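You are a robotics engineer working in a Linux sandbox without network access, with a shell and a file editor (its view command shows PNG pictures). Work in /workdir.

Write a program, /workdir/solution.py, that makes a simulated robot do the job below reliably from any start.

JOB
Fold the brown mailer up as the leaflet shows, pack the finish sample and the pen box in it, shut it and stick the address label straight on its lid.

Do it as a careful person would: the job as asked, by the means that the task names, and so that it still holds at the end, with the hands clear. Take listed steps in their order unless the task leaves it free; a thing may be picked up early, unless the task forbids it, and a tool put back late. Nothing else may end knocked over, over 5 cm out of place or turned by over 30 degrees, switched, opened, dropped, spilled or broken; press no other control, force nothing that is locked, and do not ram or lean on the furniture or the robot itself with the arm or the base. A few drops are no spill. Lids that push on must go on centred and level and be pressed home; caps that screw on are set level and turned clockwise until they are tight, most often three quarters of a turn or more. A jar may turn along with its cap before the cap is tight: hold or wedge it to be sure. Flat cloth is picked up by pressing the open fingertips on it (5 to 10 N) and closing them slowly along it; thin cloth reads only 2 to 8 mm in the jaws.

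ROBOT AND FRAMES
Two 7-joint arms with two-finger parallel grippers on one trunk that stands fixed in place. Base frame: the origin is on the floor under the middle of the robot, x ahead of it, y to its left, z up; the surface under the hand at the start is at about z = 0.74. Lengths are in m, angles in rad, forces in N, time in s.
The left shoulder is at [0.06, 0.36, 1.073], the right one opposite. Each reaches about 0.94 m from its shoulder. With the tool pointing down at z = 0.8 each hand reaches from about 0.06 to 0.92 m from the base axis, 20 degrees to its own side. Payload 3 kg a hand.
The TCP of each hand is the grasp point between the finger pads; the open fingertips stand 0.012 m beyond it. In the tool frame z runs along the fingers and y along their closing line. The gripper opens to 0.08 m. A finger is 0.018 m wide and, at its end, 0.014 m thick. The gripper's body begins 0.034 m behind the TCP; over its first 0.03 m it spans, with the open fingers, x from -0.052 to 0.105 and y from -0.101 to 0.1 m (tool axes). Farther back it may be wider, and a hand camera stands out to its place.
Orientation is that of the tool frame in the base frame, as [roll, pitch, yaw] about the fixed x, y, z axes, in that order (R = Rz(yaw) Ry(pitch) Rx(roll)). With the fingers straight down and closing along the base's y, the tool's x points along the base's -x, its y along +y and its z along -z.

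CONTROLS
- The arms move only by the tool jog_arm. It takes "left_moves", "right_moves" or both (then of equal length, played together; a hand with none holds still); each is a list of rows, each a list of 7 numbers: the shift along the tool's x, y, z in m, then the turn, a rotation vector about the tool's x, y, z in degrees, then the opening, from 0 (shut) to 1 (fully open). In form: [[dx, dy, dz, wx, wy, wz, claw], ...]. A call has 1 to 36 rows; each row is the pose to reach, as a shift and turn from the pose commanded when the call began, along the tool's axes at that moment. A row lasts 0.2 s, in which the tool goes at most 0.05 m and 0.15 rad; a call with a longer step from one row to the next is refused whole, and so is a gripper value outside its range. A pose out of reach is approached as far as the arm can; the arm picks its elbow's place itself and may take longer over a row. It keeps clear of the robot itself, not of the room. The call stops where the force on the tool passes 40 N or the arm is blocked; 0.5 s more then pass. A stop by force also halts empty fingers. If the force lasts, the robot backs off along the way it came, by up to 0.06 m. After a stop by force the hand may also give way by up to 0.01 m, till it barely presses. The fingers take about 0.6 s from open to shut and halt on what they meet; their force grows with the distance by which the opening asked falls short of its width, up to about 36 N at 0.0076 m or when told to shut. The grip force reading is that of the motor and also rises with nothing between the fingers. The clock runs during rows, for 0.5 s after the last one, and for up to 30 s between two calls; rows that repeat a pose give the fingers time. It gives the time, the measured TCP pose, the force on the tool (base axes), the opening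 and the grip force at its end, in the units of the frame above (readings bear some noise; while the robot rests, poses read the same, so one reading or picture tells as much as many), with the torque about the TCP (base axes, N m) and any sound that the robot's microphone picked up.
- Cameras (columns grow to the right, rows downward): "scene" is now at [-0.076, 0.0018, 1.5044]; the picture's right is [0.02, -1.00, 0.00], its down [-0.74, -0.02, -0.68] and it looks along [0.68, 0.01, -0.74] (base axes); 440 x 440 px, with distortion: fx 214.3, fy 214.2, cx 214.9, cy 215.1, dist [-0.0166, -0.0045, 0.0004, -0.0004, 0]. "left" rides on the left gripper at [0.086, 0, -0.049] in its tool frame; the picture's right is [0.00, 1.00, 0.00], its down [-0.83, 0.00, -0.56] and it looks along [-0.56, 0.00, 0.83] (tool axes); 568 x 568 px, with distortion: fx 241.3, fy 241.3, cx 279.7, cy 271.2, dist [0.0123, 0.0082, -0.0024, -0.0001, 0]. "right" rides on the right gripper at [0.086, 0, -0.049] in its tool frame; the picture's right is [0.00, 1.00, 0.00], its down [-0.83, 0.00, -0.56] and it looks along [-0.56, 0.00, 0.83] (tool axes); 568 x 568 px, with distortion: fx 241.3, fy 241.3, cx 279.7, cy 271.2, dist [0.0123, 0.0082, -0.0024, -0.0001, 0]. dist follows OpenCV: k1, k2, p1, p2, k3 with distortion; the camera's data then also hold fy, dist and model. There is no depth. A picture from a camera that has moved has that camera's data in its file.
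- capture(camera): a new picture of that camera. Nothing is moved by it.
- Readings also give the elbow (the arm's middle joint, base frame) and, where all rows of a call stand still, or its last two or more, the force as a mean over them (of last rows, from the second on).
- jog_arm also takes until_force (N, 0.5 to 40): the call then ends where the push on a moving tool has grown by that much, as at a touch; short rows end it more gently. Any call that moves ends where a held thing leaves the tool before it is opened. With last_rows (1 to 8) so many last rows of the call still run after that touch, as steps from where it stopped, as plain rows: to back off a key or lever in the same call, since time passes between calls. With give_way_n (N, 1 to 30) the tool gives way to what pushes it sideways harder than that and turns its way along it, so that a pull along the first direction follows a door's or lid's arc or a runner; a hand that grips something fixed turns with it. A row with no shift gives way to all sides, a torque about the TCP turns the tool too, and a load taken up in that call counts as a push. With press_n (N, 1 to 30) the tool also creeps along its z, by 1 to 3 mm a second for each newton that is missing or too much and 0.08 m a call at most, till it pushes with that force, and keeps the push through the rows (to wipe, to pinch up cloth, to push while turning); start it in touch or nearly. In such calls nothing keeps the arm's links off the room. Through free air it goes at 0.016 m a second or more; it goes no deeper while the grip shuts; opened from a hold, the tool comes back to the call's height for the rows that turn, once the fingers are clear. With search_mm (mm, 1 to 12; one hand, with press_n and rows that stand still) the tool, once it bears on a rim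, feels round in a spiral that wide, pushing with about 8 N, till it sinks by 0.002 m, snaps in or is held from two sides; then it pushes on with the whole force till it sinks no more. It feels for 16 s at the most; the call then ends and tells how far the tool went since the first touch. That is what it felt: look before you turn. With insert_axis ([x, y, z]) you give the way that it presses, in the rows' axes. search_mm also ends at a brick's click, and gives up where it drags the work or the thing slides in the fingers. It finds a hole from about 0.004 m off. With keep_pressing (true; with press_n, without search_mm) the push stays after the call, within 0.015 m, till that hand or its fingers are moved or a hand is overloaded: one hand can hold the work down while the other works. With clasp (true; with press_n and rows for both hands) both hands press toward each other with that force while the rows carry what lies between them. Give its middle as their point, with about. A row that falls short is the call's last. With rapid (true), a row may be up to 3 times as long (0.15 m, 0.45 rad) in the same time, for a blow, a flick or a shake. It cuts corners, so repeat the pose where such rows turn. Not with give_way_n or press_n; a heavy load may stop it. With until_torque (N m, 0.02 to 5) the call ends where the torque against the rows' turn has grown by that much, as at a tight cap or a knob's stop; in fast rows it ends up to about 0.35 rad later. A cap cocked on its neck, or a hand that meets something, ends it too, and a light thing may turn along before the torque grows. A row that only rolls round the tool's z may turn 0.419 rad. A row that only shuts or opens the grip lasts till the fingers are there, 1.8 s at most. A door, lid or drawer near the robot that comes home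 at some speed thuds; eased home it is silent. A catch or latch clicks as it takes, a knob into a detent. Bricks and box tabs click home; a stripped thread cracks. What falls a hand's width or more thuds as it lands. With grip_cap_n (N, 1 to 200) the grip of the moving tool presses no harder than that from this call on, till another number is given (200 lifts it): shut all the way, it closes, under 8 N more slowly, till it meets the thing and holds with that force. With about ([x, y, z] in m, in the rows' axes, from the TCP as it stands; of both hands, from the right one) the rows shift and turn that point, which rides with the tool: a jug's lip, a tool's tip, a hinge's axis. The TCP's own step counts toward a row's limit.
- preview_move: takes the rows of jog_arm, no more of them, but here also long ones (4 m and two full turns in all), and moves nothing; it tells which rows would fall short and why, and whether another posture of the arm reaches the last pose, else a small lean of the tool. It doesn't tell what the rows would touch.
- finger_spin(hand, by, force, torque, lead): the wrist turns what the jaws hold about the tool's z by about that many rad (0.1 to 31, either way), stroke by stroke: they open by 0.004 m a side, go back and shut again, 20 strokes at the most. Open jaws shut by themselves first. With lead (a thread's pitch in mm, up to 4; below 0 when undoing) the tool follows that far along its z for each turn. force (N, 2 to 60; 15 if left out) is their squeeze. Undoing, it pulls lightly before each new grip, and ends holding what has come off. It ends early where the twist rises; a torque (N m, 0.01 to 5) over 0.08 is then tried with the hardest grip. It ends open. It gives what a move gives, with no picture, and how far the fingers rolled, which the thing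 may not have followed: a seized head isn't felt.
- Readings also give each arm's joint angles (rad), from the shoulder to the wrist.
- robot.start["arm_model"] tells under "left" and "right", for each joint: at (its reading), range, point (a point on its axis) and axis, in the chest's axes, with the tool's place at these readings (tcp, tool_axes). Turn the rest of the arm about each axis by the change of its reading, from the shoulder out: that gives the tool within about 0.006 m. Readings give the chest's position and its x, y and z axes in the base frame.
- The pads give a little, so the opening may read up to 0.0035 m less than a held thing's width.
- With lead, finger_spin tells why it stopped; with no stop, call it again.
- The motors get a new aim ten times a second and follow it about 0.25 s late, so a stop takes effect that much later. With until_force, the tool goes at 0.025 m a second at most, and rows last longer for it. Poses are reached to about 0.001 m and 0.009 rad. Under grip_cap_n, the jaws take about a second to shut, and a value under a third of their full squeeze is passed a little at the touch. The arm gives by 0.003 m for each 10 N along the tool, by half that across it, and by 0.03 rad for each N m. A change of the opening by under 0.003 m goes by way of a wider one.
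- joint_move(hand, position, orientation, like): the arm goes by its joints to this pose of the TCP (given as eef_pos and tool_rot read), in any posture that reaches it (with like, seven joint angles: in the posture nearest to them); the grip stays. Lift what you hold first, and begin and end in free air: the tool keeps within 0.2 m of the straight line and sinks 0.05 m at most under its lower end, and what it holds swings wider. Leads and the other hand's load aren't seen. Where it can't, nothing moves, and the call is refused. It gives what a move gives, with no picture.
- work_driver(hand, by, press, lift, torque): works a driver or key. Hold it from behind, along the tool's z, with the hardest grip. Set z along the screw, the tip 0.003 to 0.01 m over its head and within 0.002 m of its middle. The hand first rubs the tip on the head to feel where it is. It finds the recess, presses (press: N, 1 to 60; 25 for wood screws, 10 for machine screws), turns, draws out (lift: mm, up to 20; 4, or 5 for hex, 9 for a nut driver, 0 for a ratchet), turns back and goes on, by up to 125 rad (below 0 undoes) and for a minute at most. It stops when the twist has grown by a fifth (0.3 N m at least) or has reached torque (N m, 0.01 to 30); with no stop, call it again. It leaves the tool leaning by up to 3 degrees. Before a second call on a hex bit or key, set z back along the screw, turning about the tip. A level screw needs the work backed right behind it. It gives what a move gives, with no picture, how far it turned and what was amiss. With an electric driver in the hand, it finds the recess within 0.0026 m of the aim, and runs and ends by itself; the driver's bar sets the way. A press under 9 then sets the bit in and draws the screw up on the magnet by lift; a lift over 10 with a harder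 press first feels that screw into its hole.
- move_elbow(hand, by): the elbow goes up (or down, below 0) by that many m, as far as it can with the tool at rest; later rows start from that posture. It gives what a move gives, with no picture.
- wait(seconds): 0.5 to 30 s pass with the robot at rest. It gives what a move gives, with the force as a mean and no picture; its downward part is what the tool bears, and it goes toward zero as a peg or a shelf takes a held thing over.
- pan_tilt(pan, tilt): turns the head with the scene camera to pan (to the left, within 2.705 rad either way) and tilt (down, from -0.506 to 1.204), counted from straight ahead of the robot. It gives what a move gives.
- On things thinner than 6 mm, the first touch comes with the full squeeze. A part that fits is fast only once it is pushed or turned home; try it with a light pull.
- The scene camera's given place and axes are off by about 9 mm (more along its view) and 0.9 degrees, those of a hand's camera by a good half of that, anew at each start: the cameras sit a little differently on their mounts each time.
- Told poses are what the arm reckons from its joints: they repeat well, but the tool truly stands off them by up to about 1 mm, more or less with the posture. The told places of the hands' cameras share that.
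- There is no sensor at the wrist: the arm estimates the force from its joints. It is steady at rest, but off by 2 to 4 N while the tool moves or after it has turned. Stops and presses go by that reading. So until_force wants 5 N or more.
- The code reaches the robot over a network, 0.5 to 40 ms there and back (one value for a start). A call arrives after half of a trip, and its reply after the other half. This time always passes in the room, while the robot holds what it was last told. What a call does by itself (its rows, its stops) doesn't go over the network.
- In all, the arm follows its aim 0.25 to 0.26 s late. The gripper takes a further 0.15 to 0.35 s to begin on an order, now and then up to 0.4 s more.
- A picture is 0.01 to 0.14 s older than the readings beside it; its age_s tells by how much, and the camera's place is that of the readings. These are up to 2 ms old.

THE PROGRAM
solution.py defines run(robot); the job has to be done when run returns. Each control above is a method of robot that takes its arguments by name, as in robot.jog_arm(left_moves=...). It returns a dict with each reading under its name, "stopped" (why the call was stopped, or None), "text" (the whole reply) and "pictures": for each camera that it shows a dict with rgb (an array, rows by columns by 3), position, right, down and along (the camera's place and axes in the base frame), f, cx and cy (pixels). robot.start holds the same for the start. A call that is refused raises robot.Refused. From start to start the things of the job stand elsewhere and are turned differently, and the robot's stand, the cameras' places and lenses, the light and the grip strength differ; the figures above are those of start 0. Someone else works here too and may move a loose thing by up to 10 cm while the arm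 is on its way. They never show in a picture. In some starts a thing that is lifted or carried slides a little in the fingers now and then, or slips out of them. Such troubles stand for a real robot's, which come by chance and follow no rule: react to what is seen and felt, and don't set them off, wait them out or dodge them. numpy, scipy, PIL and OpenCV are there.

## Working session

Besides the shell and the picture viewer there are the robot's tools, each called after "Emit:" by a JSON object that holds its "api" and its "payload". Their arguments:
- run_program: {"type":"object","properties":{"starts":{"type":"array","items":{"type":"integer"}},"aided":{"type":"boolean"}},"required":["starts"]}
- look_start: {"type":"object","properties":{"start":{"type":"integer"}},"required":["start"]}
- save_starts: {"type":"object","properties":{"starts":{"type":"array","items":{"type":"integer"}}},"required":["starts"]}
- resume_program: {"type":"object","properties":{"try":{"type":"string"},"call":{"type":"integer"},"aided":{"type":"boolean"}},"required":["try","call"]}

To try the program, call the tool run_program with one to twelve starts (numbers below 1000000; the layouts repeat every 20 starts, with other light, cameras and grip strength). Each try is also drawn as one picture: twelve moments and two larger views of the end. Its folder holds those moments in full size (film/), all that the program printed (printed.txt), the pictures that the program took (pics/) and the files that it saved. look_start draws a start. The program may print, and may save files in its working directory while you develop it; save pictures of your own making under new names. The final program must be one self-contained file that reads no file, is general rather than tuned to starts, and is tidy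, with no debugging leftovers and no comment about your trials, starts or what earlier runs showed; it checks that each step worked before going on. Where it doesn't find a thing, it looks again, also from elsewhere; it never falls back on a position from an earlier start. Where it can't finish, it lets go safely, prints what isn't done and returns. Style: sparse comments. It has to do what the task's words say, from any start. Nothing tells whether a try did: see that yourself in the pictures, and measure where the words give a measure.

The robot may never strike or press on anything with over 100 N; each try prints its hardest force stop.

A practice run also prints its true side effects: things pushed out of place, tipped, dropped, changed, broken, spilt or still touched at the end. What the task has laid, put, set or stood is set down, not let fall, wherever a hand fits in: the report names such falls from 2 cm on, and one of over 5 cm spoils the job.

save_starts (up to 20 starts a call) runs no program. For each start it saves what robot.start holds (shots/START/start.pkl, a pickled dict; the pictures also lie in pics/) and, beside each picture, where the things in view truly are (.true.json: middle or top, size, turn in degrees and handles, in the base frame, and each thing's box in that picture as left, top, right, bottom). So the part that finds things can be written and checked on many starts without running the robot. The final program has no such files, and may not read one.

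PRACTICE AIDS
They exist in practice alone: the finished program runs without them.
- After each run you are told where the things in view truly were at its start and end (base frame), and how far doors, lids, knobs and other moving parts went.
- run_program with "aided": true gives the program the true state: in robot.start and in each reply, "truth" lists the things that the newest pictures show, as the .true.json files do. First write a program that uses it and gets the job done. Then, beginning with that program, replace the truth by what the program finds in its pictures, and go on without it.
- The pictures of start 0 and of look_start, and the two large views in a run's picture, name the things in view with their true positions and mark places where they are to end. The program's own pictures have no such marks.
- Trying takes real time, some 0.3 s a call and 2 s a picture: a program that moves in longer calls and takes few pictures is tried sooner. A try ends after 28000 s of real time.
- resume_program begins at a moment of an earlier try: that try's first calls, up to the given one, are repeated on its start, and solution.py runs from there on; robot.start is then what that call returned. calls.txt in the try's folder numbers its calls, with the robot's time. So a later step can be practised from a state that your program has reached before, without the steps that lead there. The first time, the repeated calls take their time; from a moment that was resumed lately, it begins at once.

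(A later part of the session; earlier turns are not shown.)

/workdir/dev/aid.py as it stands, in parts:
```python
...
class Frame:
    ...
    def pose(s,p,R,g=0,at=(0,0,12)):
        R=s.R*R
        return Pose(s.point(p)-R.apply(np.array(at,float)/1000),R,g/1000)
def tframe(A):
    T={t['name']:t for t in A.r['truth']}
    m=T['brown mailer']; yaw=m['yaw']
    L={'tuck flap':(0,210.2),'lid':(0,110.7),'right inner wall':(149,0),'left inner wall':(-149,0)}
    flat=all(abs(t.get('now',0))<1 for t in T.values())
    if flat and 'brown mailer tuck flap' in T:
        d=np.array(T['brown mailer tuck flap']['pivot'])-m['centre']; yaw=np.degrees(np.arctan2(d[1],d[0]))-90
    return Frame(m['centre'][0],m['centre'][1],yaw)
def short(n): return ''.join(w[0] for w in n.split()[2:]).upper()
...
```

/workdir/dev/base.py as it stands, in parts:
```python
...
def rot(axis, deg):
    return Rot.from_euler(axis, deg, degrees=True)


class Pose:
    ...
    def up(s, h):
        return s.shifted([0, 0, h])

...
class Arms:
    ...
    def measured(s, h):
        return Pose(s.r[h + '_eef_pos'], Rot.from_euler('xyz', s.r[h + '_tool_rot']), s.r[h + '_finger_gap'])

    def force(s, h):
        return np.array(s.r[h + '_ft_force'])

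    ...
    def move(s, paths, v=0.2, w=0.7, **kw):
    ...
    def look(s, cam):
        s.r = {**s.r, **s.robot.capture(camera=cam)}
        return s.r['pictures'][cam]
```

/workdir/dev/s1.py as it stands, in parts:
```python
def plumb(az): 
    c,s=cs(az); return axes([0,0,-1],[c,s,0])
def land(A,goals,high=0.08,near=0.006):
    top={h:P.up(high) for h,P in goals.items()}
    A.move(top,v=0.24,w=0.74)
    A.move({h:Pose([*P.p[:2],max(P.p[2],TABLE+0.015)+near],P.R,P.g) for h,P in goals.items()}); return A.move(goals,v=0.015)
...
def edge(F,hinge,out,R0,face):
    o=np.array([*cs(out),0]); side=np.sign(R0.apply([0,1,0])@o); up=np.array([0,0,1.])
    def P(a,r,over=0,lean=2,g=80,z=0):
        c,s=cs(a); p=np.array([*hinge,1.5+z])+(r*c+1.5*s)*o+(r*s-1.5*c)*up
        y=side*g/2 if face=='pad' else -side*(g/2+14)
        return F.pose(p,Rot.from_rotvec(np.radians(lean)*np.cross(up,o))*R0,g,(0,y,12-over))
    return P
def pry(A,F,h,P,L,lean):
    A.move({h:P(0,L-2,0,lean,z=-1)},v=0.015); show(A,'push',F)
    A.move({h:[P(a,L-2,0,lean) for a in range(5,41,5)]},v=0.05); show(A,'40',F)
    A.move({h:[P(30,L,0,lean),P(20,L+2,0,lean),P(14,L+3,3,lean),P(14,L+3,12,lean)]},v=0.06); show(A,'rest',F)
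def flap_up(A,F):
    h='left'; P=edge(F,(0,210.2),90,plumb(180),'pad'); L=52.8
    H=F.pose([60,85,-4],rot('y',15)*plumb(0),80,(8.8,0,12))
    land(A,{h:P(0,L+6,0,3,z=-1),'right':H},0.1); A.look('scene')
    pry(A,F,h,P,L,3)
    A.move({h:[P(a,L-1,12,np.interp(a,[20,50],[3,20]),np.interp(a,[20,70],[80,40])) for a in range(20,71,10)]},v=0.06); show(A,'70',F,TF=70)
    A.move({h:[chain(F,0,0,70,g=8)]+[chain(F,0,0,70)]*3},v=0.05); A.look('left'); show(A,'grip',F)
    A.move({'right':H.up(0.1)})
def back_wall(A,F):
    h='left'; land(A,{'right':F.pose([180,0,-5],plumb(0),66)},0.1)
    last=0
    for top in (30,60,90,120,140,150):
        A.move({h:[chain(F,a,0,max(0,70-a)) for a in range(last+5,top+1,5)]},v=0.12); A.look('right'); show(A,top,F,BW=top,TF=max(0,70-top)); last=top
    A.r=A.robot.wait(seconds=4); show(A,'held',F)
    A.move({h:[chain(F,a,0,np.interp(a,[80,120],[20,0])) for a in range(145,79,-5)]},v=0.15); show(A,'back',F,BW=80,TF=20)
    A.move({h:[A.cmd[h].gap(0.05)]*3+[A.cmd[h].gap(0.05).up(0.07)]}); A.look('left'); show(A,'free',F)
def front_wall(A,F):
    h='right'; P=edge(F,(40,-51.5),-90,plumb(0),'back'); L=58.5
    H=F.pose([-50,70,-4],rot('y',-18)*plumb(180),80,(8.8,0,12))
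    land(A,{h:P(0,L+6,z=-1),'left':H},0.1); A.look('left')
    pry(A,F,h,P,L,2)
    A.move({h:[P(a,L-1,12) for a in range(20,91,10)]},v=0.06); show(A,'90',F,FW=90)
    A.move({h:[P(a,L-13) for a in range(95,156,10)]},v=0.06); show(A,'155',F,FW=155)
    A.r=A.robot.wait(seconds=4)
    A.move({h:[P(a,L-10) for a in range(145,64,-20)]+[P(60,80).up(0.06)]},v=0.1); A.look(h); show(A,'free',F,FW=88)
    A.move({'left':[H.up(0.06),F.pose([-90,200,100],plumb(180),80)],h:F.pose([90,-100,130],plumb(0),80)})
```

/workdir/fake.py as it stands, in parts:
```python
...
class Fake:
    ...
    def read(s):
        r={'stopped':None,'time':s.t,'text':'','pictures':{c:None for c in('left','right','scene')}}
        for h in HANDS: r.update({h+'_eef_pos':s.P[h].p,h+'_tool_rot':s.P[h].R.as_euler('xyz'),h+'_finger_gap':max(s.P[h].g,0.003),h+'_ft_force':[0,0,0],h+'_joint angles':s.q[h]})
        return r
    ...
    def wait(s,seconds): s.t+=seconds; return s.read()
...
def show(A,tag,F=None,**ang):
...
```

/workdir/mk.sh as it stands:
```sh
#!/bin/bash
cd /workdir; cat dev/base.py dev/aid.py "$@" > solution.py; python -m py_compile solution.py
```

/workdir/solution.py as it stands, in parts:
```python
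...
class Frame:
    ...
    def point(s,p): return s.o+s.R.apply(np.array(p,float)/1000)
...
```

View /workdir/pics/a.png

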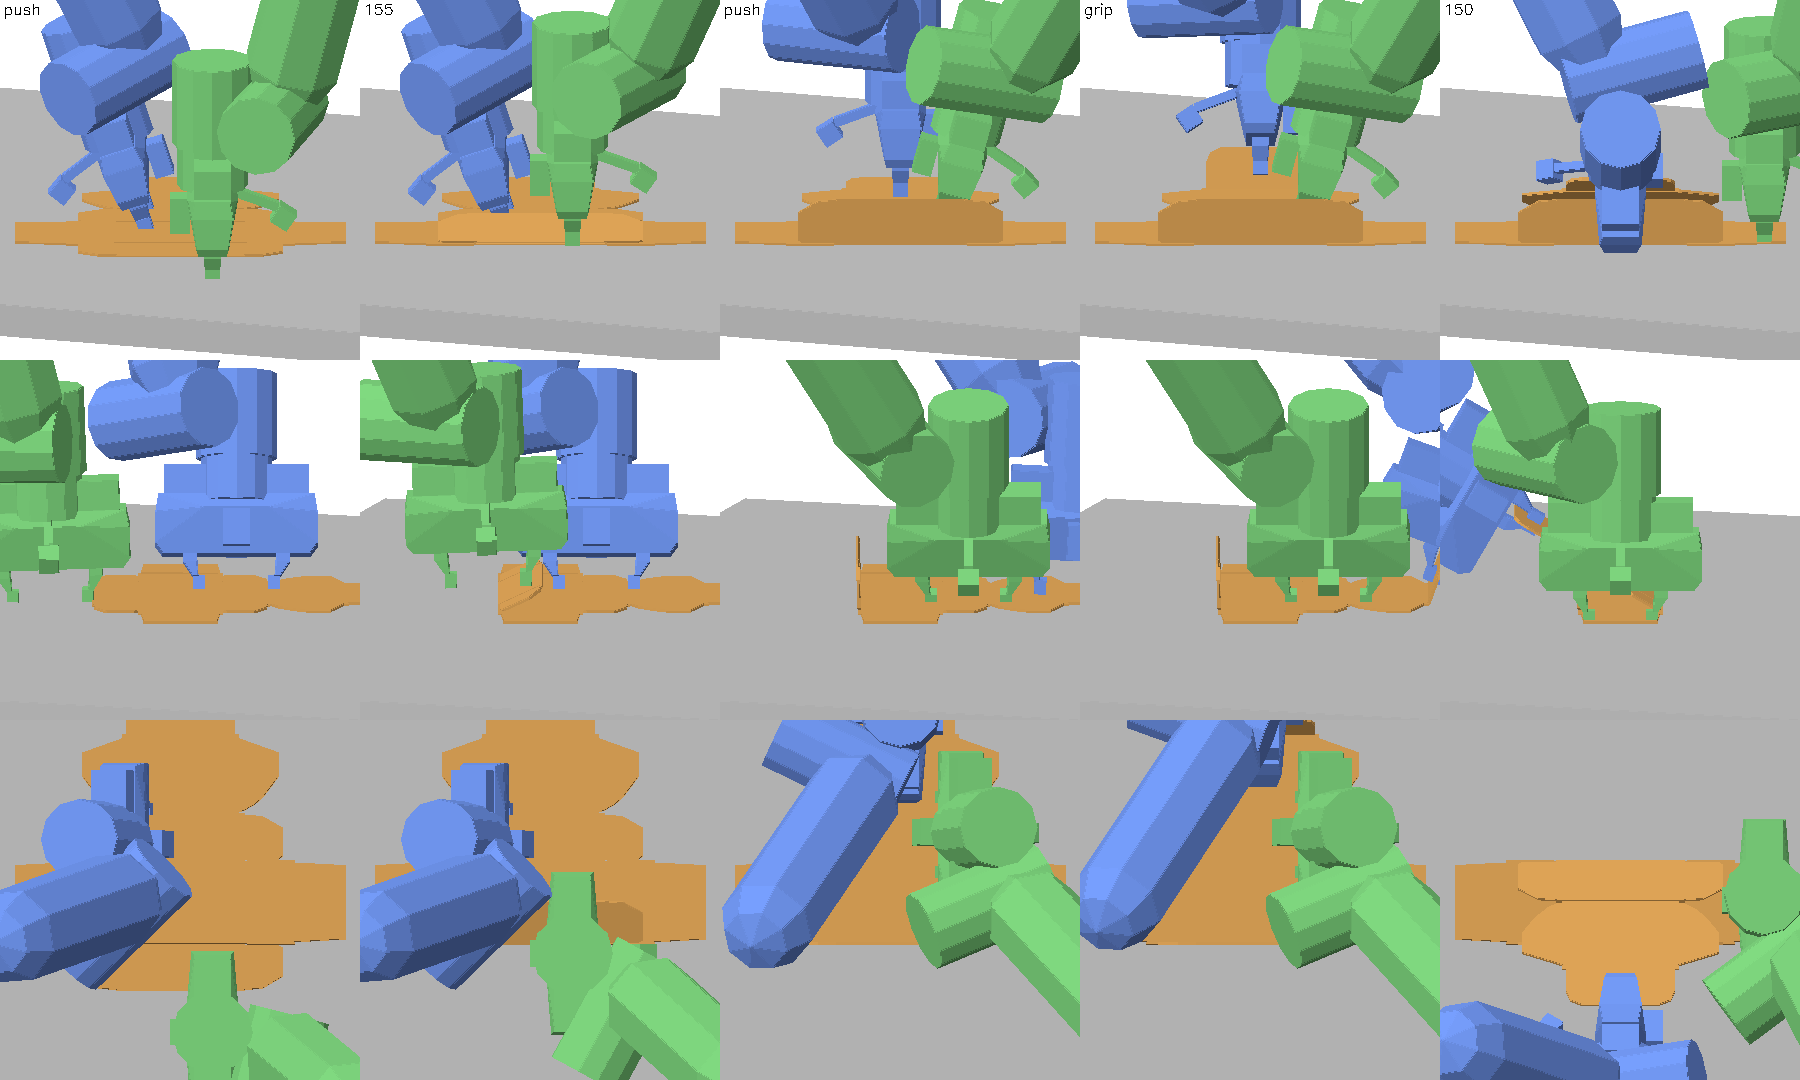

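Emit:
{"api": "run_program", "payload": {"starts": [4], "aided": true}}

```text
start 4: the program ran to its end; ended at 63 s after 43 calls; force stops 1, the hardest at 40 N; side effects: parcel right inner is still touched; picture: runs/018_start4/film.png
truly, at the start (base frame, m): brown mailer middle [0.389, 0.091, 0.741], turned -73.0 degrees; finish sample middle [0.409, 0.392, 0.748], turned -152.0 degrees; brown mailer inside top [0.393, 0.092, 0.743], turned -73.0 degrees; pen box middle [0.626, 0.314, 0.748], turned 13.0 degrees; address label middle [0.594, -0.272, 0.815], turned -68.0 degrees; brown mailer right back ear middle [0.495, 0.015, 0.741], turned to 0.0 degrees (shut 90.0, open 0.0); brown mailer right wall top middle [0.431, -0.049, 0.741], turned to -0.0 degrees (shut 90.0, open 0.0); brown mailer right inner wall middle [0.44, -0.08, 0.741], turned to -0.0 degrees (shut 90.0, open 0.0); brown mailer right outer wall middle [0.421, -0.018, 0.741], turned to -0.0 degrees (shut 90.0, open 0.0); brown mailer right lid wing middle [0.57, 0.047, 0.741], turned to 0.0 degrees (shut 90.0, open 0.0); brown mailer right front ear middle [0.342, -0.03, 0.741], turned to -0.0 degrees (shut 90.0, open 0.0); brown mailer back wall middle [0.467, 0.114, 0.741], turned to -0.0 degrees (shut 90.0, open 0.0); brown mailer left lid wing middle [0.517, 0.226, 0.741], turned to 0.0 degrees (shut 90.0, open 0.0); brown mailer lid middle [0.543, 0.136, 0.741], turned to -0.0 degrees (shut 90.0, open 0.0); brown mailer left back ear middle [0.436, 0.212, 0.741], turned to 0.0 degrees (shut 90.0, open 0.0); brown mailer front wall middle [0.312, 0.068, 0.741], turned to 0.0 degrees (shut 90.0, open 0.0)
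truly, at the end (base frame, m): brown mailer middle [0.396, 0.093, 0.742], turned -71.0 degrees; finish sample middle [0.409, 0.392, 0.748], turned -152.0 degrees; brown mailer inside top [0.4, 0.094, 0.743], turned -71.0 degrees; pen box middle [0.626, 0.314, 0.748], turned 13.0 degrees; address label middle [0.594, -0.272, 0.815], turned -68.0 degrees; brown mailer right inner wall middle [0.454, -0.076, 0.741], turned to 0.3 degrees (shut 90.0, open 0.0); brown mailer right wall top middle [0.444, -0.045, 0.741], turned to -0.3 degrees (shut 90.0, open 0.0); brown mailer right outer wall middle [0.433, -0.014, 0.741], turned to -0.0 degrees (shut 90.0, open 0.0); brown mailer right front ear middle [0.355, -0.03, 0.746], turned to -0.0 degrees (shut 90.0, open 0.0); brown mailer right back ear middle [0.505, 0.022, 0.742], turned to 0.1 degrees (shut 90.0, open 0.0); brown mailer front wall middle [0.32, 0.066, 0.746], turned to 8.8 degrees (shut 90.0, open 0.0); brown mailer right lid wing middle [0.579, 0.057, 0.742], turned to 0.1 degrees (shut 90.0, open 0.0); brown mailer back wall middle [0.473, 0.119, 0.742], turned to -0.0 degrees (shut 90.0, open 0.0); brown mailer lid middle [0.548, 0.145, 0.742], turned to 0.0 degrees (shut 90.0, open 0.0); label feeder middle [0.634, -0.256, 0.777], turned -68.0 degrees; brown mailer left back ear middle [0.438, 0.215, 0.742], turned to 0.2 degrees (shut 90.0, open 0.0)
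truly, parts that move: brown mailer right back ear turns from 90 (shut) to 0 (open) degrees: 0 at the start, 0 to 0.1 on the way, 0.1 at the end; brown mailer right wall top turns from 90 (shut) to 0 (open) degrees: -0 at the start, -0.3 to -0 on the way, -0.3 at the end; brown mailer right inner wall turns from 90 (shut) to 0 (open) degrees: -0 at the start, -0 to 0.3 on the way, 0.3 at the end; brown mailer right outer wall turns from 90 (shut) to 0 (open) degrees: -0 at the start, -0 to 0.3 on the way, -0 at the end; brown mailer right lid wing turns from 90 (shut) to 0 (open) degrees: 0 at the start, 0 to 0.1 on the way, 0.1 at the end; brown mailer right front ear turns from 90 (shut) to 0 (open) degrees: -0 at the start, -0 to -0 on the way, -0 at the end; brown mailer back wall turns from 90 (shut) to 0 (open) degrees: -0 at the start, -0 to -0 on the way, -0 at the end; brown mailer left lid wing turns from 90 (shut) to 0 (open) degrees: 0 at the start, 0 to 0.3 on the way, 0.3 at the end
push t=7 M(0 0 1) 0/0  l(3 4 21|79.8) r(-6 -16 5|78.4)
40 t=9 M(0 1 1) 0/0 FW=3 l(3 1 22|79.8) r(-6 -4 1|80.1)
rest t=10 M(0 1 1) 0/0 FW=3 l(3 1 21|79.8) r(-6 -3 3|80.1)
STOP 11.8 stopped in row 6 (left hand): the force on the tool passed its limit at 40 N (the rea
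90 t=12 M(1 6 1) 2/0 FW=9 l(4 1 1|80.1) r(-6 -3 1|80.1)
155 t=14 M(1 6 2) 2/0 FW=9 l(4 2 1|80.1) r(-6 -4 3|80.1)
free t=21 M(1 7 2) 2/0 FW=9 l(4 2 1|80.1) r(-5 -2 1|80.1)
push t=29 M(1 7 2) 2/0  l(1 6 7|80.1) r(-4 -9 19|79.8)
40 t=31 M(1 7 1) 2/0  l(4 2 -1|80.1) r(-4 -9 19|79.8)
rest t=32 M(1 7 2) 2/0  l(3 1 5|79.8) r(-4 -8 19|79.8)
70 t=34 M(1 7 2) 2/0  l(3 1 1|40.3) r(-4 -9 19|79.8)
grip t=36 M(1 7 2) 2/0  l(2 0 1|0.0) r(-4 -9 20|79.8)
SHORT right 37.7 ['row 3 (row 3: the arm would meet the other arm; short by 0.024 m and 0.0 rad)']
30 t=43 M(1 7 2) 2/0  l(1 1 1|0.0) r(-2 -10 22|66.1)
60 t=45 M(1 7 2) 2/0 FW=9 l(3 2 1|0.0) r(-2 -10 23|66.1)
90 t=48 M(1 7 2) 2/0 FW=9 l(3 1 1|0.0) r(-2 -10 23|66.1)
120 t=50 M(1 7 2) 2/0 FW=9 l(4 2 2|0.0) r(-2 -10 22|66.1)
140 t=51 M(1 7 2) 2/0 FW=9 l(5 4 2|0.0) r(-2 -10 22|66.1)
150 t=52 M(1 7 2) 2/0 FW=9 l(6 5 1|0.0) r(-4 -10 23|66.1)
held t=56 M(1 7 2) 2/0 FW=9 l(5 4 -0|0.0) r(-2 -11 22|66.1)
back t=61 M(1 7 2) 2/0 FW=9 l(3 2 0|0.0) r(-2 -9 22|66.1)
free t=63 M(0 7 2) 2/0 FW=9 l(4 2 2|49.3) r(-2 -10 22|66.1)
```

```bash
cd /workdir && python - <<'E'
s=open('/workdir/dev/s1.py').read()
i=s.index('def front_wall')
s=s[:i]+'''def front_wall(A,F):
    h='right'; P=edge(F,(45,-51.5),-90,plumb(0),'pad'); L=58.5
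    H=F.pose([-55,72,-4],rot('y',-18)*plumb(180),80,(8.8,0,12))
    land(A,{h:P(0,L+6,0,3,z=-1),'left':H},0.1); A.look('left')
    pry(A,F,h,P,L,3)
    A.move({h:[P(a,L-1,12,np.interp(a,[20,50],[3,15]),np.interp(a,[20,90],[80,30])) for a in range(20,91,10)]},v=0.06); show(A,'90',F,FW=90)
    A.move({h:[P(a,L-13,0,np.interp(a,[90,155],[15,0]),30) for a in range(95,156,10)]},v=0.06); show(A,'155',F,FW=155)
    A.r=A.robot.wait(seconds=4)
    A.move({h:[P(a,L-13,0,5,30) for a in range(145,64,-20)]+[P(65,L-13,0,5,40).up(0.06)]},v=0.1); A.look(h); show(A,'free',F,FW=88)
    A.move({'left':[H.up(0.06),F.pose([-90,200,100],plumb(180),80)],h:F.pose([90,-100,130],plumb(0),80)})
'''
s=s.replace("    A.move({'right':H.up(0.1)})\n","    A.move({'right':[H.up(0.02),F.pose([150,85,40],F.R.inv()*H.R,80)]})\n")
open('/workdir/dev/s1.py','w').write(s)
E
cat > dev/e3.py <<'E'
def run(robot): dry(robot,None)
def dry(robot,F0):
    A=Arms(robot); F=F0 or tframe(A)
    front_wall(A,F); F=F0 or tframe(A); flap_up(A,F); back_wall(A,F)
E
./mk.sh dev/s1.py dev/e3.py; python fake.py 0.389 0.091 -73; python fake.py 0.38 0.1 -90
```

```text
90 t=12 n=8 l.j6/r.pilot=14@7
155 t=14 n=7 l.j6/r.l6=-14@6 l.j6/r.l7=4@5 l.fin-/FW=6@6 l.j6/r.pilot=14@0
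free t=20 n=9 l.j6/r.l6=-8@0 l.j6/r.pilot=0@7 l.j6/r.l7=6@0 l.j6/r.body=9@8
40 t=29 n=8 l.sbox/r.body=11@7 l.body/r.sbox=12@7
120 t=45 n=6 r.sbox/RLW=6@5
total 56
155 t=14 n=7 l.j6/r.l6=-6@5 l.j6/r.l7=4@5 l.fin-/FW=6@6
free t=20 n=9 l.j6/r.l6=-4@0 l.j6/r.l7=5@0
40 t=28 n=8 l.sbox/r.body=11@7 l.body/r.sbox=12@7
120 t=45 n=6 r.sbox/RLW=6@5
total 56
```

```bash
cd /workdir && python - <<'E'
s=open('/workdir/dev/s1.py').read()
s=s.replace("g=80,z=0):","g=80,z=0,tilt=0):").replace("np.cross(up,o))*R0,g","np.cross(up,o))*R0*rot('y',-tilt),g")
s=s.replace("np.interp(a,[20,90],[80,30]))","np.interp(a,[20,90],[80,30]),tilt=np.interp(a,[20,70],[0,22]))").replace("[15,0]),30)","[15,5]),30,tilt=22,z=3*(a-90)/65)").replace("0,5,30) for","0,5,30,tilt=22) for").replace("0,5,40).up","0,5,40,tilt=22).up")
open('/workdir/dev/s1.py','w').write(s)
E
./mk.sh dev/s1.py dev/e3.py; python fake.py 0.389 0.091 -73; python fake.py 0.38 0.1 -90
```

```text
155 t=14 n=7 l.fin-/FW=6@6
40 t=29 n=8 l.sbox/r.body=11@7 l.body/r.sbox=12@7
120 t=46 n=6 r.sbox/RLW=6@5
total 57
90 t=12 n=8 right near j6
155 t=14 n=7 l.fin-/FW=6@6
40 t=29 n=8 l.sbox/r.body=11@7 l.body/r.sbox=12@7
120 t=45 n=6 r.sbox/RLW=6@5
total 56
```

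Emit:
{"api": "run_program", "payload": {"starts": [4], "aided": true}}

```text
start 4: the program ran to its end; ended at 62 s after 43 calls; force stops 0; side effects: parcel right inner is still touched; picture: runs/019_start4/film.png
truly, at the start (base frame, m): brown mailer middle [0.389, 0.091, 0.741], turned -73.0 degrees; finish sample middle [0.409, 0.392, 0.748], turned -152.0 degrees; brown mailer inside top [0.393, 0.092, 0.743], turned -73.0 degrees; pen box middle [0.626, 0.314, 0.748], turned 13.0 degrees; address label middle [0.594, -0.272, 0.815], turned -68.0 degrees; brown mailer right back ear middle [0.495, 0.015, 0.741], turned to 0.0 degrees (shut 90.0, open 0.0); brown mailer right wall top middle [0.431, -0.049, 0.741], turned to -0.0 degrees (shut 90.0, open 0.0); brown mailer right inner wall middle [0.44, -0.08, 0.741], turned to -0.0 degrees (shut 90.0, open 0.0); brown mailer right outer wall middle [0.421, -0.018, 0.741], turned to -0.0 degrees (shut 90.0, open 0.0); brown mailer right lid wing middle [0.57, 0.047, 0.741], turned to 0.0 degrees (shut 90.0, open 0.0); brown mailer right front ear middle [0.342, -0.03, 0.741], turned to -0.0 degrees (shut 90.0, open 0.0); brown mailer back wall middle [0.467, 0.114, 0.741], turned to -0.0 degrees (shut 90.0, open 0.0); brown mailer left lid wing middle [0.517, 0.226, 0.741], turned to 0.0 degrees (shut 90.0, open 0.0); brown mailer lid middle [0.543, 0.136, 0.741], turned to -0.0 degrees (shut 90.0, open 0.0); brown mailer left back ear middle [0.436, 0.212, 0.741], turned to 0.0 degrees (shut 90.0, open 0.0); brown mailer front wall middle [0.312, 0.068, 0.741], turned to 0.0 degrees (shut 90.0, open 0.0)
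truly, at the end (base frame, m): brown mailer middle [0.389, 0.09, 0.742], turned -73.0 degrees; finish sample middle [0.409, 0.392, 0.748], turned -152.0 degrees; brown mailer inside top [0.393, 0.092, 0.743], turned -73.0 degrees; pen box middle [0.626, 0.314, 0.748], turned 13.0 degrees; address label middle [0.594, -0.272, 0.815], turned -68.0 degrees; brown mailer right inner wall middle [0.44, -0.08, 0.741], turned to 0.3 degrees (shut 90.0, open 0.0); brown mailer right wall top middle [0.431, -0.049, 0.741], turned to -0.3 degrees (shut 90.0, open 0.0); brown mailer right outer wall middle [0.421, -0.018, 0.741], turned to -0.0 degrees (shut 90.0, open 0.0); brown mailer right back ear middle [0.495, 0.015, 0.742], turned to 0.2 degrees (shut 90.0, open 0.0); brown mailer right front ear middle [0.342, -0.031, 0.742], turned to 0.0 degrees (shut 90.0, open 0.0); brown mailer right lid wing middle [0.57, 0.047, 0.742], turned to 0.1 degrees (shut 90.0, open 0.0); brown mailer back wall middle [0.467, 0.114, 0.742], turned to 0.0 degrees (shut 90.0, open 0.0); brown mailer front wall middle [0.312, 0.067, 0.742], turned to 0.0 degrees (shut 90.0, open 0.0); brown mailer lid middle [0.543, 0.136, 0.742], turned to -0.0 degrees (shut 90.0, open 0.0); label feeder middle [0.634, -0.256, 0.777], turned -68.0 degrees; brown mailer left back ear middle [0.436, 0.211, 0.742], turned to 0.1 degrees (shut 90.0, open 0.0)
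truly, parts that move: brown mailer right back ear turns from 90 (shut) to 0 (open) degrees: 0 at the start, 0 to 0.2 on the way, 0.2 at the end; brown mailer right wall top turns from 90 (shut) to 0 (open) degrees: -0 at the start, -0.3 to -0 on the way, -0.3 at the end; brown mailer right inner wall turns from 90 (shut) to 0 (open) degrees: -0 at the start, -0 to 0.3 on the way, 0.3 at the end; brown mailer right outer wall turns from 90 (shut) to 0 (open) degrees: -0 at the start, -0 to -0 on the way, -0 at the end; brown mailer right lid wing turns from 90 (shut) to 0 (open) degrees: 0 at the start, 0 to 0.1 on the way, 0.1 at the end; brown mailer right front ear turns from 90 (shut) to 0 (open) degrees: -0 at the start, -0 to -0 on the way, 0 at the end; brown mailer back wall turns from 90 (shut) to 0 (open) degrees: -0 at the start, -0 to -0 on the way, 0 at the end; brown mailer left lid wing turns from 90 (shut) to 0 (open) degrees: 0 at the start, 0 to 0.1 on the way, 0.1 at the end
push t=7 M(0 0 1) 0/0  l(1 0 22|79.8) r(-7 -19 7|80.1)
40 t=9 M(0 0 1) 0/0  l(2 -2 22|79.8) r(-6 -4 1|80.1)
rest t=10 M(0 0 1) 0/0  l(2 -2 23|79.8) r(-5 -4 3|80.1)
90 t=12 M(0 0 1) 0/0  l(2 -1 23|79.8) r(-6 -5 3|29.4)
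155 t=14 M(0 0 1) 0/0  l(2 -1 23|79.8) r(-7 -4 3|29.4)
free t=22 M(0 0 1) 0/0  l(3 -1 22|79.8) r(-5 -3 1|42.3)
push t=30 M(0 0 1) 0/0  l(3 7 3|80.1) r(-5 -7 19|79.4)
40 t=32 M(0 0 1) 0/0  l(4 2 0|80.1) r(-5 -7 19|79.8)
rest t=33 M(0 0 1) 0/0  l(2 0 2|80.1) r(-5 -7 19|79.8)
70 t=35 M(0 0 1) 0/0  l(2 1 2|39.5) r(-5 -7 19|79.8)
grip t=37 M(0 0 1) 0/0  l(2 1 1|0.0) r(-5 -7 19|79.8)
30 t=44 M(1 0 2) 0/0  l(1 2 2|0.0) r(-2 -7 25|65.8)
60 t=46 M(1 0 2) 0/0  l(2 1 1|0.0) r(-2 -7 25|65.8)
90 t=48 M(1 0 2) 0/0  l(3 1 1|0.0) r(-2 -8 26|65.8)
120 t=50 M(1 0 2) 0/0  l(4 4 1|0.0) r(-2 -7 24|65.8)
140 t=51 M(1 0 2) 0/0  l(5 5 1|0.0) r(-3 -7 26|65.8)
150 t=52 M(1 0 2) 0/0  l(6 6 0|0.0) r(-3 -6 24|65.8)
held t=57 M(1 0 2) 0/0  l(6 4 -1|0.0) r(-2 -7 25|65.8)
back t=60 M(1 0 2) 0/0  l(2 2 -0|0.0) r(-3 -7 25|65.8)
free t=62 M(1 0 2) 0/0  l(3 2 0|49.3) r(-2 -6 24|65.8)
```

```bash
cd /workdir && cat > dev/e3.py <<'E'
def run(robot): dry(robot,None)
def dry(robot,F0):
    A=Arms(robot); F=F0 or tframe(A)
    def ang(n): return {short(t['name']):t.get('now') for t in A.r.get('truth',[])}.get(n)
    h='right'; L=58.5
    face='pad' if F.o[0]<0.4 else 'back'
    P=edge(F,(35,-51.5),-90,plumb(0),face)
    H=F.pose([-55,72,-4],rot('y',-18)*plumb(180),80,(8.8,0,12))
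    land(A,{h:P(0,L+6,0,3,z=-1),'left':H},0.1); A.look('left')
    def st():
        m=A.measured(h); e=F.R.inv().apply(m.p+m.R.apply([0,0,0.012])-P(0,L,0,3).p-P(0,L,0,3).R.apply([0,0,0.012]))*1000; f=F.R.inv().apply(A.force(h))
        return '[y%.1f z%.1f f%.0f,%.0f a%s]'%(e[1],e[2],f[1],f[2],ang('FW'))
    o=[]
    for r in (2,1,0,-1,-2):
        A.move({h:P(0,L+r,0,3,z=-1)},v=0.015); o.append(st())
    for z in (0,1,2,3,4,6,8):
        A.move({h:P(0,L-2.2,0,3,z=z)},v=0.015); o.append(st())
    print(*o)
    for pre in (0.5,1.5,2.5,4):
        o=[]
        for v,more in ((0.006,0),(0.05,0),(0.05,2)):
            A.move({h:[P(0,L+4,0,3,z=8),P(0,L+4,0,3,z=3)]},v=0.05)
            A.move({h:[P(0,L+3,0,3,z=-1),P(0,L-pre,0,3,z=-1)]},v=0.015); o.append(st())
            A.move({h:P(8,L-pre-more,0,3)},v=v); o.append(st()+' |')
        print(pre,*o)
E
./mk.sh dev/s1.py dev/e3.py; python fake.py 0.419 0.04 -69 | grep -v '\[y'
```

```text
total 56
```

Emit:
{"api": "run_program", "payload": {"starts": [4,14], "aided": true}}

```text
start 4: the program ran to its end; ended at 57 s after 52 calls; force stops 1, the hardest at 40 N; side effects: parcel lid is still touched; picture: runs/020_start4/film.png
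truly, at the start (base frame, m): brown mailer middle [0.389, 0.091, 0.741], turned -73.0 degrees; finish sample middle [0.409, 0.392, 0.748], turned -152.0 degrees; brown mailer inside top [0.393, 0.092, 0.743], turned -73.0 degrees; pen box middle [0.626, 0.314, 0.748], turned 13.0 degrees; address label middle [0.594, -0.272, 0.815], turned -68.0 degrees; brown mailer right back ear middle [0.495, 0.015, 0.741], turned to 0.0 degrees (shut 90.0, open 0.0); brown mailer right wall top middle [0.431, -0.049, 0.741], turned to -0.0 degrees (shut 90.0, open 0.0); brown mailer right inner wall middle [0.44, -0.08, 0.741], turned to -0.0 degrees (shut 90.0, open 0.0); brown mailer right outer wall middle [0.421, -0.018, 0.741], turned to -0.0 degrees (shut 90.0, open 0.0); brown mailer right lid wing middle [0.57, 0.047, 0.741], turned to 0.0 degrees (shut 90.0, open 0.0); brown mailer right front ear middle [0.342, -0.03, 0.741], turned to -0.0 degrees (shut 90.0, open 0.0); brown mailer back wall middle [0.467, 0.114, 0.741], turned to -0.0 degrees (shut 90.0, open 0.0); brown mailer left lid wing middle [0.517, 0.226, 0.741], turned to 0.0 degrees (shut 90.0, open 0.0); brown mailer lid middle [0.543, 0.136, 0.741], turned to -0.0 degrees (shut 90.0, open 0.0); brown mailer left back ear middle [0.436, 0.212, 0.741], turned to 0.0 degrees (shut 90.0, open 0.0); brown mailer front wall middle [0.312, 0.068, 0.741], turned to 0.0 degrees (shut 90.0, open 0.0)
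truly, at the end (base frame, m): brown mailer middle [0.393, 0.09, 0.742], turned -72.0 degrees; finish sample middle [0.409, 0.392, 0.748], turned -152.0 degrees; brown mailer inside top [0.397, 0.092, 0.743], turned -72.0 degrees; address label middle [0.594, -0.272, 0.815], turned -68.0 degrees; brown mailer front wall middle [0.316, 0.066, 0.742], turned to 1.3 degrees (shut 90.0, open 0.0); brown mailer back wall middle [0.471, 0.115, 0.742], turned to -0.0 degrees (shut 90.0, open 0.0); brown mailer left back ear middle [0.438, 0.212, 0.742], turned to 0.1 degrees (shut 90.0, open 0.0); brown mailer right front ear middle [0.349, -0.031, 0.742], turned to -0.0 degrees (shut 90.0, open 0.0); brown mailer left outer wall middle [0.359, 0.198, 0.742], turned to 0.0 degrees (shut 90.0, open 0.0); brown mailer left lid wing middle [0.518, 0.229, 0.742], turned to 0.1 degrees (shut 90.0, open 0.0); brown mailer lid middle [0.546, 0.14, 0.741], turned to 0.0 degrees (shut 90.0, open 0.0); brown mailer right outer wall middle [0.428, -0.017, 0.742], turned to 0.2 degrees (shut 90.0, open 0.0); brown mailer left wall top middle [0.349, 0.229, 0.742], turned to -0.0 degrees (shut 90.0, open 0.0); brown mailer left front ear middle [0.286, 0.164, 0.742], turned to 0.0 degrees (shut 90.0, open 0.0); brown mailer right wall top middle [0.438, -0.048, 0.742], turned to -0.0 degrees (shut 90.0, open 0.0); brown mailer left inner wall middle [0.339, 0.26, 0.742], turned to -0.0 degrees (shut 90.0, open 0.0)
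truly, parts that move: brown mailer right back ear turns from 90 (shut) to 0 (open) degrees: 0 at the start, 0 to 0 on the way, 0 at the end; brown mailer right wall top turns from 90 (shut) to 0 (open) degrees: -0 at the start, -0 to -0 on the way, -0 at the end; brown mailer right inner wall turns from 90 (shut) to 0 (open) degrees: -0 at the start, -0 to -0 on the way, -0 at the end; brown mailer right outer wall turns from 90 (shut) to 0 (open) degrees: -0 at the start, -0 to 0.2 on the way, 0.2 at the end; brown mailer right lid wing turns from 90 (shut) to 0 (open) degrees: 0 at the start, 0 to 0 on the way, 0 at the end; brown mailer right front ear turns from 90 (shut) to 0 (open) degrees: -0 at the start, -0 to -0 on the way, -0 at the end; brown mailer back wall turns from 90 (shut) to 0 (open) degrees: -0 at the start, -0 to -0 on the way, -0 at the end; brown mailer left lid wing turns from 90 (shut) to 0 (open) degrees: 0 at the start, 0 to 0.1 on the way, 0.1 at the end
[y-2.6 z-0.4 f-4,3 a0.0] [y-1.5 z-0.9 f-5,2 a0.0] [y-1.5 z-0.9 f-6,3 a0.0] [y-1.5 z-0.9 f-8,3 a0.0] [y-1.5 z-0.9 f-11,4 a0.0] [y-1.4 z-1.0 f-14,2 a0.0] [y-1.4 z-0.9 f-13,0 a0.0] [y-1.5 z-0.9 f-13,-3 a0.0] [y-1.5 z-0.4 f-12,-4 a0.0] [y-1.6 z0.1 f-12,-4 a0.0] [y2.5 z6.4 f-3,2 a1.3] [y2.2 z7.4 f-3,1 a1.3]
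0.5 [y-1.6 z-1.1 f-7,4 a1.3] [y0.4 z8.3 f-3,1 a1.3] | [y-1.6 z-1.1 f-9,4 a1.2] [y1.1 z8.4 f-2,2 a1.2] | [y-1.7 z-0.6 f-8,6 a1.2] [y2.6 z8.2 f-3,2 a1.4] |
1.5 [y-1.9 z-0.7 f-13,5 a1.4] [y2.0 z8.2 f-4,2 a1.3] | [y-1.8 z-0.9 f-11,4 a1.3] [y1.8 z8.0 f-2,1 a1.3] | [y-1.8 z-0.4 f-11,5 a1.3] [y3.5 z8.2 f-4,1 a1.3] |
2.5 [y-1.5 z-1.0 f-14,5 a1.3] [y2.9 z8.3 f-2,1 a1.3] | [y-1.6 z-0.9 f-13,6 a1.3] [y2.4 z8.2 f-4,2 a1.3] | [y-1.4 z-0.9 f-14,6 a1.3] [y4.0 z8.0 f-5,2 a1.2] |
STOP 56.8 stopped in row 1 (left hand): the force on the tool passed its limit at 40 N (the rea
4 [y-1.6 z-0.9 f-19,8 a1.2] [y4.2 z8.3 f-4,2 a1.3] | [y-1.7 z-0.8 f-18,6 a1.3] [y4.6 z8.0 f-4,1 a1.3] | [y-1.8 z-0.8 f-19,8 a1.3] [y5.0 z5.8 f-4,2 a1.3] |

start 14: the program ran to its end; ended at 57 s after 52 calls; force stops 4, the hardest at 40 N; side effects: parcel is still touched; picture: runs/020_start14/film.png
truly, at the start (base frame, m): brown mailer middle [0.419, 0.04, 0.741], turned -69.0 degrees; finish sample middle [0.464, 0.452, 0.748], turned 156.0 degrees; brown mailer inside top [0.423, 0.041, 0.743], turned -69.0 degrees; pen box middle [0.58, 0.296, 0.748], turned 154.0 degrees; address label middle [0.475, -0.264, 0.815], turned -70.0 degrees; label feeder middle [0.515, -0.249, 0.777], turned -70.0 degrees; brown mailer right inner wall middle [0.482, -0.127, 0.741], turned to -0.0 degrees (shut 90.0, open 0.0); brown mailer right wall top middle [0.47, -0.097, 0.741], turned to -0.0 degrees (shut 90.0, open 0.0); brown mailer right outer wall middle [0.459, -0.066, 0.741], turned to -0.0 degrees (shut 90.0, open 0.0); brown mailer right back ear middle [0.53, -0.028, 0.741], turned to 0.0 degrees (shut 90.0, open 0.0); brown mailer left lid wing middle [0.537, 0.184, 0.741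], turned to 0.0 degrees (shut 90.0, open 0.0); brown mailer right front ear middle [0.381, -0.084, 0.741], turned to -0.0 degrees (shut 90.0, open 0.0); brown mailer right lid wing middle [0.602, 0.009, 0.741], turned to 0.0 degrees (shut 90.0, open 0.0); brown mailer left back ear middle [0.457, 0.164, 0.741], turned to 0.0 degrees (shut 90.0, open 0.0); brown mailer back wall middle [0.495, 0.068, 0.741], turned to -0.0 degrees (shut 90.0, open 0.0); brown mailer left inner wall middle [0.356, 0.206, 0.741], turned to -0.0 degrees (shut 90.0, open 0.0)
truly, at the end (base frame, m): brown mailer middle [0.424, 0.039, 0.741], turned -68.0 degrees; finish sample middle [0.464, 0.452, 0.748], turned 156.0 degrees; brown mailer inside top [0.428, 0.041, 0.743], turned -68.0 degrees; pen box middle [0.58, 0.296, 0.748], turned 154.0 degrees; brown mailer left back ear middle [0.46, 0.164, 0.742], turned to 0.1 degrees (shut 90.0, open 0.0); brown mailer back wall middle [0.5, 0.07, 0.741], turned to 0.0 degrees (shut 90.0, open 0.0); brown mailer front wall middle [0.349, 0.009, 0.742], turned to 1.0 degrees (shut 90.0, open 0.0); brown mailer left outer wall middle [0.382, 0.144, 0.742], turned to 0.0 degrees (shut 90.0, open 0.0); brown mailer left lid wing middle [0.539, 0.186, 0.742], turned to 0.1 degrees (shut 90.0, open 0.0); brown mailer lid middle [0.573, 0.099, 0.741], turned to 0.0 degrees (shut 90.0, open 0.0); brown mailer right front ear middle [0.388, -0.085, 0.742], turned to -0.0 degrees (shut 90.0, open 0.0); brown mailer left wall top middle [0.37, 0.175, 0.742], turned to -0.0 degrees (shut 90.0, open 0.0); brown mailer left inner wall middle [0.358, 0.204, 0.742], turned to -0.0 degrees (shut 90.0, open 0.0); brown mailer right back ear middle [0.536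, -0.026, 0.741], turned to 0.0 degrees (shut 90.0, open 0.0); brown mailer left front ear middle [0.312, 0.105, 0.742], turned to 0.0 degrees (shut 90.0, open 0.0); brown mailer right lid wing middle [0.608, 0.012, 0.741], turned to 0.0 degrees (shut 90.0, open 0.0)
truly, parts that move: brown mailer right inner wall turns from 90 (shut) to 0 (open) degrees: -0 at the start, -0 to -0 on the way, -0 at the end; brown mailer right wall top turns from 90 (shut) to 0 (open) degrees: -0 at the start, -0 to -0 on the way, -0 at the end; brown mailer right outer wall turns from 90 (shut) to 0 (open) degrees: -0 at the start, -0 to -0 on the way, -0 at the end; brown mailer right back ear turns from 90 (shut) to 0 (open) degrees: 0 at the start, 0 to 0 on the way, 0 at the end; brown mailer left lid wing turns from 90 (shut) to 0 (open) degrees: 0 at the start, 0 to 0.1 on the way, 0.1 at the end; brown mailer right front ear turns from 90 (shut) to 0 (open) degrees: -0 at the start, -0 to -0 on the way, -0 at the end; brown mailer right lid wing turns from 90 (shut) to 0 (open) degrees: 0 at the start, 0 to 0 on the way, 0 at the end; brown mailer left back ear turns from 90 (shut) to 0 (open) degrees: 0 at the start, 0 to 0.1 on the way, 0.1 at the end
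[y-3.5 z1.3 f-6,7 a0.0] [y-1.9 z1.3 f-4,6 a0.0] [y-1.4 z1.4 f-8,8 a0.0] [y0.0 z1.4 f-6,7 a0.0] [y0.3 z1.4 f-8,7 a-0.0] [y0.7 z1.5 f-8,4 a-0.0] [y0.7 z1.6 f-5,2 a-0.0] [y0.4 z2.0 f-4,1 a0.4] [y1.2 z2.2 f-4,0 a0.5] [y1.0 z3.3 f-4,0 a1.6] [y1.2 z5.3 f-3,-0 a3.5] [y1.1 z6.9 f-3,-1 a4.9]
STOP 21.8 stopped in row 4 (right hand): the force on the tool passed its limit at 40 N (the re
0.5 [y-0.6 z1.4 f-5,8 a0.6] [y0.9 z8.4 f0,2 a0.5] | [y0.2 z1.3 f-1,2 a0.5] [y0.0 z8.2 f-0,1 a0.5] | [y0.7 z1.1 f-3,7 a0.5] [y2.2 z7.2 f-3,1 a1.7] |
1.5 [y0.6 z1.3 f-6,12 a1.3] [y1.5 z8.3 f-2,2 a1.1] | [y-0.2 z1.3 f-9,11 a1.1] [y1.6 z8.0 f-2,2 a1.1] | [y1.6 z1.4 f-4,7 a1.1] [y3.2 z7.8 f-1,2 a1.3] |
STOP 38.0 stopped in row 4 (right hand): the force on the tool passed its limit at 40 N (the re
STOP 45.3 stopped in row 4 (right hand): the force on the tool passed its limit at 40 N (the re
2.5 [y-0.0 z1.5 f0,2 a1.3] [y3.2 z7.7 f0,2 a1.3] | [y2.3 z1.3 f-5,10 a1.3] [y3.7 z8.1 f-0,1 a1.3] | [y3.0 z1.5 f-1,3 a1.3] [y3.7 z7.5 f-1,3 a1.3] |
STOP 56.3 stopped in row 5 (right hand): the force on the tool passed its limit at 40 N (the re
4 [y2.4 z1.3 f-8,11 a1.3] [y3.6 z7.5 f-1,2 a1.0] | [y3.1 z1.4 f-6,10 a1.0] [y3.8 z7.2 f-1,2 a1.0] | [y1.1 z1.2 f0,1 a1.0] [y6.6 z7.6 f-0,2 a1.0] |
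```

```bash
cd /workdir
cat > dev/e3.py <<'E'
def run(robot): dry(robot,None)
def dry(robot,F0):
    A=Arms(robot); F=F0 or tframe(A)
    def ang(n): return {short(t['name']):t.get('now') for t in A.r.get('truth',[])}.get(n)
    h='left'; L=52.8
    P=edge(F,(0,210.2),90,plumb(180),'pad')
    H=F.pose([60,85,-5],rot('y',15)*plumb(0),80,(8.8,0,12))
    land(A,{h:P(0,L+6,0,3,z=3),'right':H},0.1); A.look('left')
    def tip():
        m=A.measured(h); Q=P(0,L,0,3); at=Q.R.inv().apply(F.point([0,263,0])-Q.p); return F.R.inv().apply(m.p+m.R.apply(at)-Q.p-Q.R.apply(at))*1000
    def st():
        e=tip(); f=F.R.inv().apply(A.force(h))
        return '[y%.1f z%.1f f%.0f,%.0f a%s]'%(e[1],e[2],f[1],f[2],ang('TF'))
    for pre,dz,v in ((1,-0.6,.03),(2,-0.6,.03),(3,-0.6,.03),(4,-0.6,.03),(5,-0.6,.03),(3,-0.6,.01),(3,-0.6,.06),(3,0.5,.03),(3,1.2,.03),(3,-1.5,.03)):
        o=[]
        A.move({h:[P(0,L+4,0,3,z=8),P(0,L+4,0,3,z=3)]},v=0.05)
        A.move({h:P(0,L+3,0,3,z=-2)},v=0.012); o.append(st()); z=tip()[2]+dz
        A.move({h:[P(0,L+3,0,3,z=z),P(0,L-pre,0,3,z=z)]},v=0.01); o.append(st())
        A.move({h:P(9,L-pre,0,3)},v=v); o.append(st())
        print(pre,dz,v,*o)
E
./mk.sh dev/s1.py dev/e3.py; python fake.py 0.419 0.04 -69 | grep -v '\[y'
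```

```text
total 49
```

Emit:
{"api": "run_program", "payload": {"starts": [4], "aided": true}}

```text
start 4: the program ran to its end; ended at 51 s after 44 calls; force stops 0; side effects: parcel is still touched; parcel lid is still touched; parcel flap is still touched; picture: runs/021_start4/film.png
truly, at the start (base frame, m): brown mailer middle [0.389, 0.091, 0.741], turned -73.0 degrees; finish sample middle [0.409, 0.392, 0.748], turned -152.0 degrees; brown mailer inside top [0.393, 0.092, 0.743], turned -73.0 degrees; pen box middle [0.626, 0.314, 0.748], turned 13.0 degrees; address label middle [0.594, -0.272, 0.815], turned -68.0 degrees; brown mailer right back ear middle [0.495, 0.015, 0.741], turned to 0.0 degrees (shut 90.0, open 0.0); brown mailer right wall top middle [0.431, -0.049, 0.741], turned to -0.0 degrees (shut 90.0, open 0.0); brown mailer right inner wall middle [0.44, -0.08, 0.741], turned to -0.0 degrees (shut 90.0, open 0.0); brown mailer right outer wall middle [0.421, -0.018, 0.741], turned to -0.0 degrees (shut 90.0, open 0.0); brown mailer right lid wing middle [0.57, 0.047, 0.741], turned to 0.0 degrees (shut 90.0, open 0.0); brown mailer right front ear middle [0.342, -0.03, 0.741], turned to -0.0 degrees (shut 90.0, open 0.0); brown mailer back wall middle [0.467, 0.114, 0.741], turned to -0.0 degrees (shut 90.0, open 0.0); brown mailer left lid wing middle [0.517, 0.226, 0.741], turned to 0.0 degrees (shut 90.0, open 0.0); brown mailer lid middle [0.543, 0.136, 0.741], turned to -0.0 degrees (shut 90.0, open 0.0); brown mailer left back ear middle [0.436, 0.212, 0.741], turned to 0.0 degrees (shut 90.0, open 0.0); brown mailer front wall middle [0.312, 0.068, 0.741], turned to 0.0 degrees (shut 90.0, open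 0.0)
truly, at the end (base frame, m): brown mailer middle [0.389, 0.091, 0.742], turned -73.0 degrees; finish sample middle [0.409, 0.392, 0.748], turned -152.0 degrees; brown mailer inside top [0.393, 0.092, 0.743], turned -73.0 degrees; pen box middle [0.626, 0.314, 0.748], turned 13.0 degrees; address label middle [0.594, -0.272, 0.815], turned -68.0 degrees; brown mailer tuck flap middle [0.614, 0.16, 0.747], turned to 6.5 degrees (shut 90.0, open 0.0); brown mailer right back ear middle [0.495, 0.016, 0.742], turned to 0.1 degrees (shut 90.0, open 0.0); brown mailer back wall middle [0.466, 0.115, 0.741], turned to -0.0 degrees (shut 90.0, open 0.0); brown mailer lid middle [0.542, 0.138, 0.742], turned to 1.0 degrees (shut 90.0, open 0.0); brown mailer right lid wing middle [0.57, 0.049, 0.742], turned to 0.1 degrees (shut 90.0, open 0.0); brown mailer right outer wall middle [0.422, -0.017, 0.742], turned to 0.0 degrees (shut 90.0, open 0.0); brown mailer left lid wing middle [0.515, 0.227, 0.742], turned to 0.0 degrees (shut 90.0, open 0.0); brown mailer right wall top middle [0.432, -0.049, 0.742], turned to -0.0 degrees (shut 90.0, open 0.0); brown mailer right inner wall middle [0.441, -0.079, 0.742], turned to -0.0 degrees (shut 90.0, open 0.0); brown mailer left back ear middle [0.435, 0.212, 0.742], turned to 0.0 degrees (shut 90.0, open 0.0); brown mailer right front ear middle [0.343, -0.031, 0.742], turned to 0.0 degrees (shut 90.0, open 0.0)
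truly, parts that move: brown mailer right back ear turns from 90 (shut) to 0 (open) degrees: 0 at the start, 0 to 0.1 on the way, 0.1 at the end; brown mailer right wall top turns from 90 (shut) to 0 (open) degrees: -0 at the start, -0 to -0 on the way, -0 at the end; brown mailer right inner wall turns from 90 (shut) to 0 (open) degrees: -0 at the start, -0 to -0 on the way, -0 at the end; brown mailer right outer wall turns from 90 (shut) to 0 (open) degrees: -0 at the start, -0 to -0 on the way, 0 at the end; brown mailer right lid wing turns from 90 (shut) to 0 (open) degrees: 0 at the start, 0 to 0.1 on the way, 0.1 at the end; brown mailer right front ear turns from 90 (shut) to 0 (open) degrees: -0 at the start, -0 to -0 on the way, 0 at the end; brown mailer back wall turns from 90 (shut) to 0 (open) degrees: -0 at the start, -0 to -0 on the way, -0 at the end; brown mailer left lid wing turns from 90 (shut) to 0 (open) degrees: 0 at the start, 0 to 0 on the way, 0 at the end
1 -0.6 0.03 [y3.4 z0.8 f1,6 a0.0] [y0.4 z1.0 f5,2 a-0.0] [y-1.8 z8.5 f1,1 a1.0]
2 -0.6 0.03 [y3.5 z1.0 f-0,7 a1.0] [y0.3 z1.8 f9,0 a1.7] [y-0.1 z8.6 f7,0 a6.2]
3 -0.6 0.03 [y3.5 z0.9 f0,6 a0.5] [y-0.1 z2.2 f10,1 a1.6] [y-0.6 z8.9 f8,-1 a6.7]
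4 -0.6 0.03 [y3.5 z1.0 f1,6 a0.4] [y-0.3 z2.2 f9,1 a1.8] [y-0.9 z8.9 f10,0 a6.6]
5 -0.6 0.03 [y3.3 z1.0 f0,6 a0.5] [y-0.8 z2.6 f12,1 a2.3] [y-1.1 z9.5 f10,0 a7.6]
3 -0.6 0.01 [y4.4 z0.8 f4,5 a0.4] [y-0.3 z2.0 f8,-0 a1.4] [y-0.9 z8.7 f7,0 a6.2]
3 -0.6 0.06 [y3.5 z1.0 f-1,4 a0.5] [y-0.3 z2.1 f7,0 a1.5] [y-0.8 z9.0 f6,-1 a6.2]
3 0.5 0.03 [y3.9 z1.0 f5,5 a0.5] [y-0.3 z2.9 f7,2 a0.5] [y-3.5 z8.2 f1,1 a0.5]
3 1.2 0.03 [y3.8 z0.7 f1,6 a0.5] [y-2.4 z3.4 f3,3 a-0.0] [y-3.1 z8.9 f1,1 a-0.0]
3 -1.5 0.03 [y3.7 z1.0 f3,4 a-0.0] [y-0.2 z1.2 f8,2 a0.1] [y-0.8 z9.7 f5,-0 a6.5]
```

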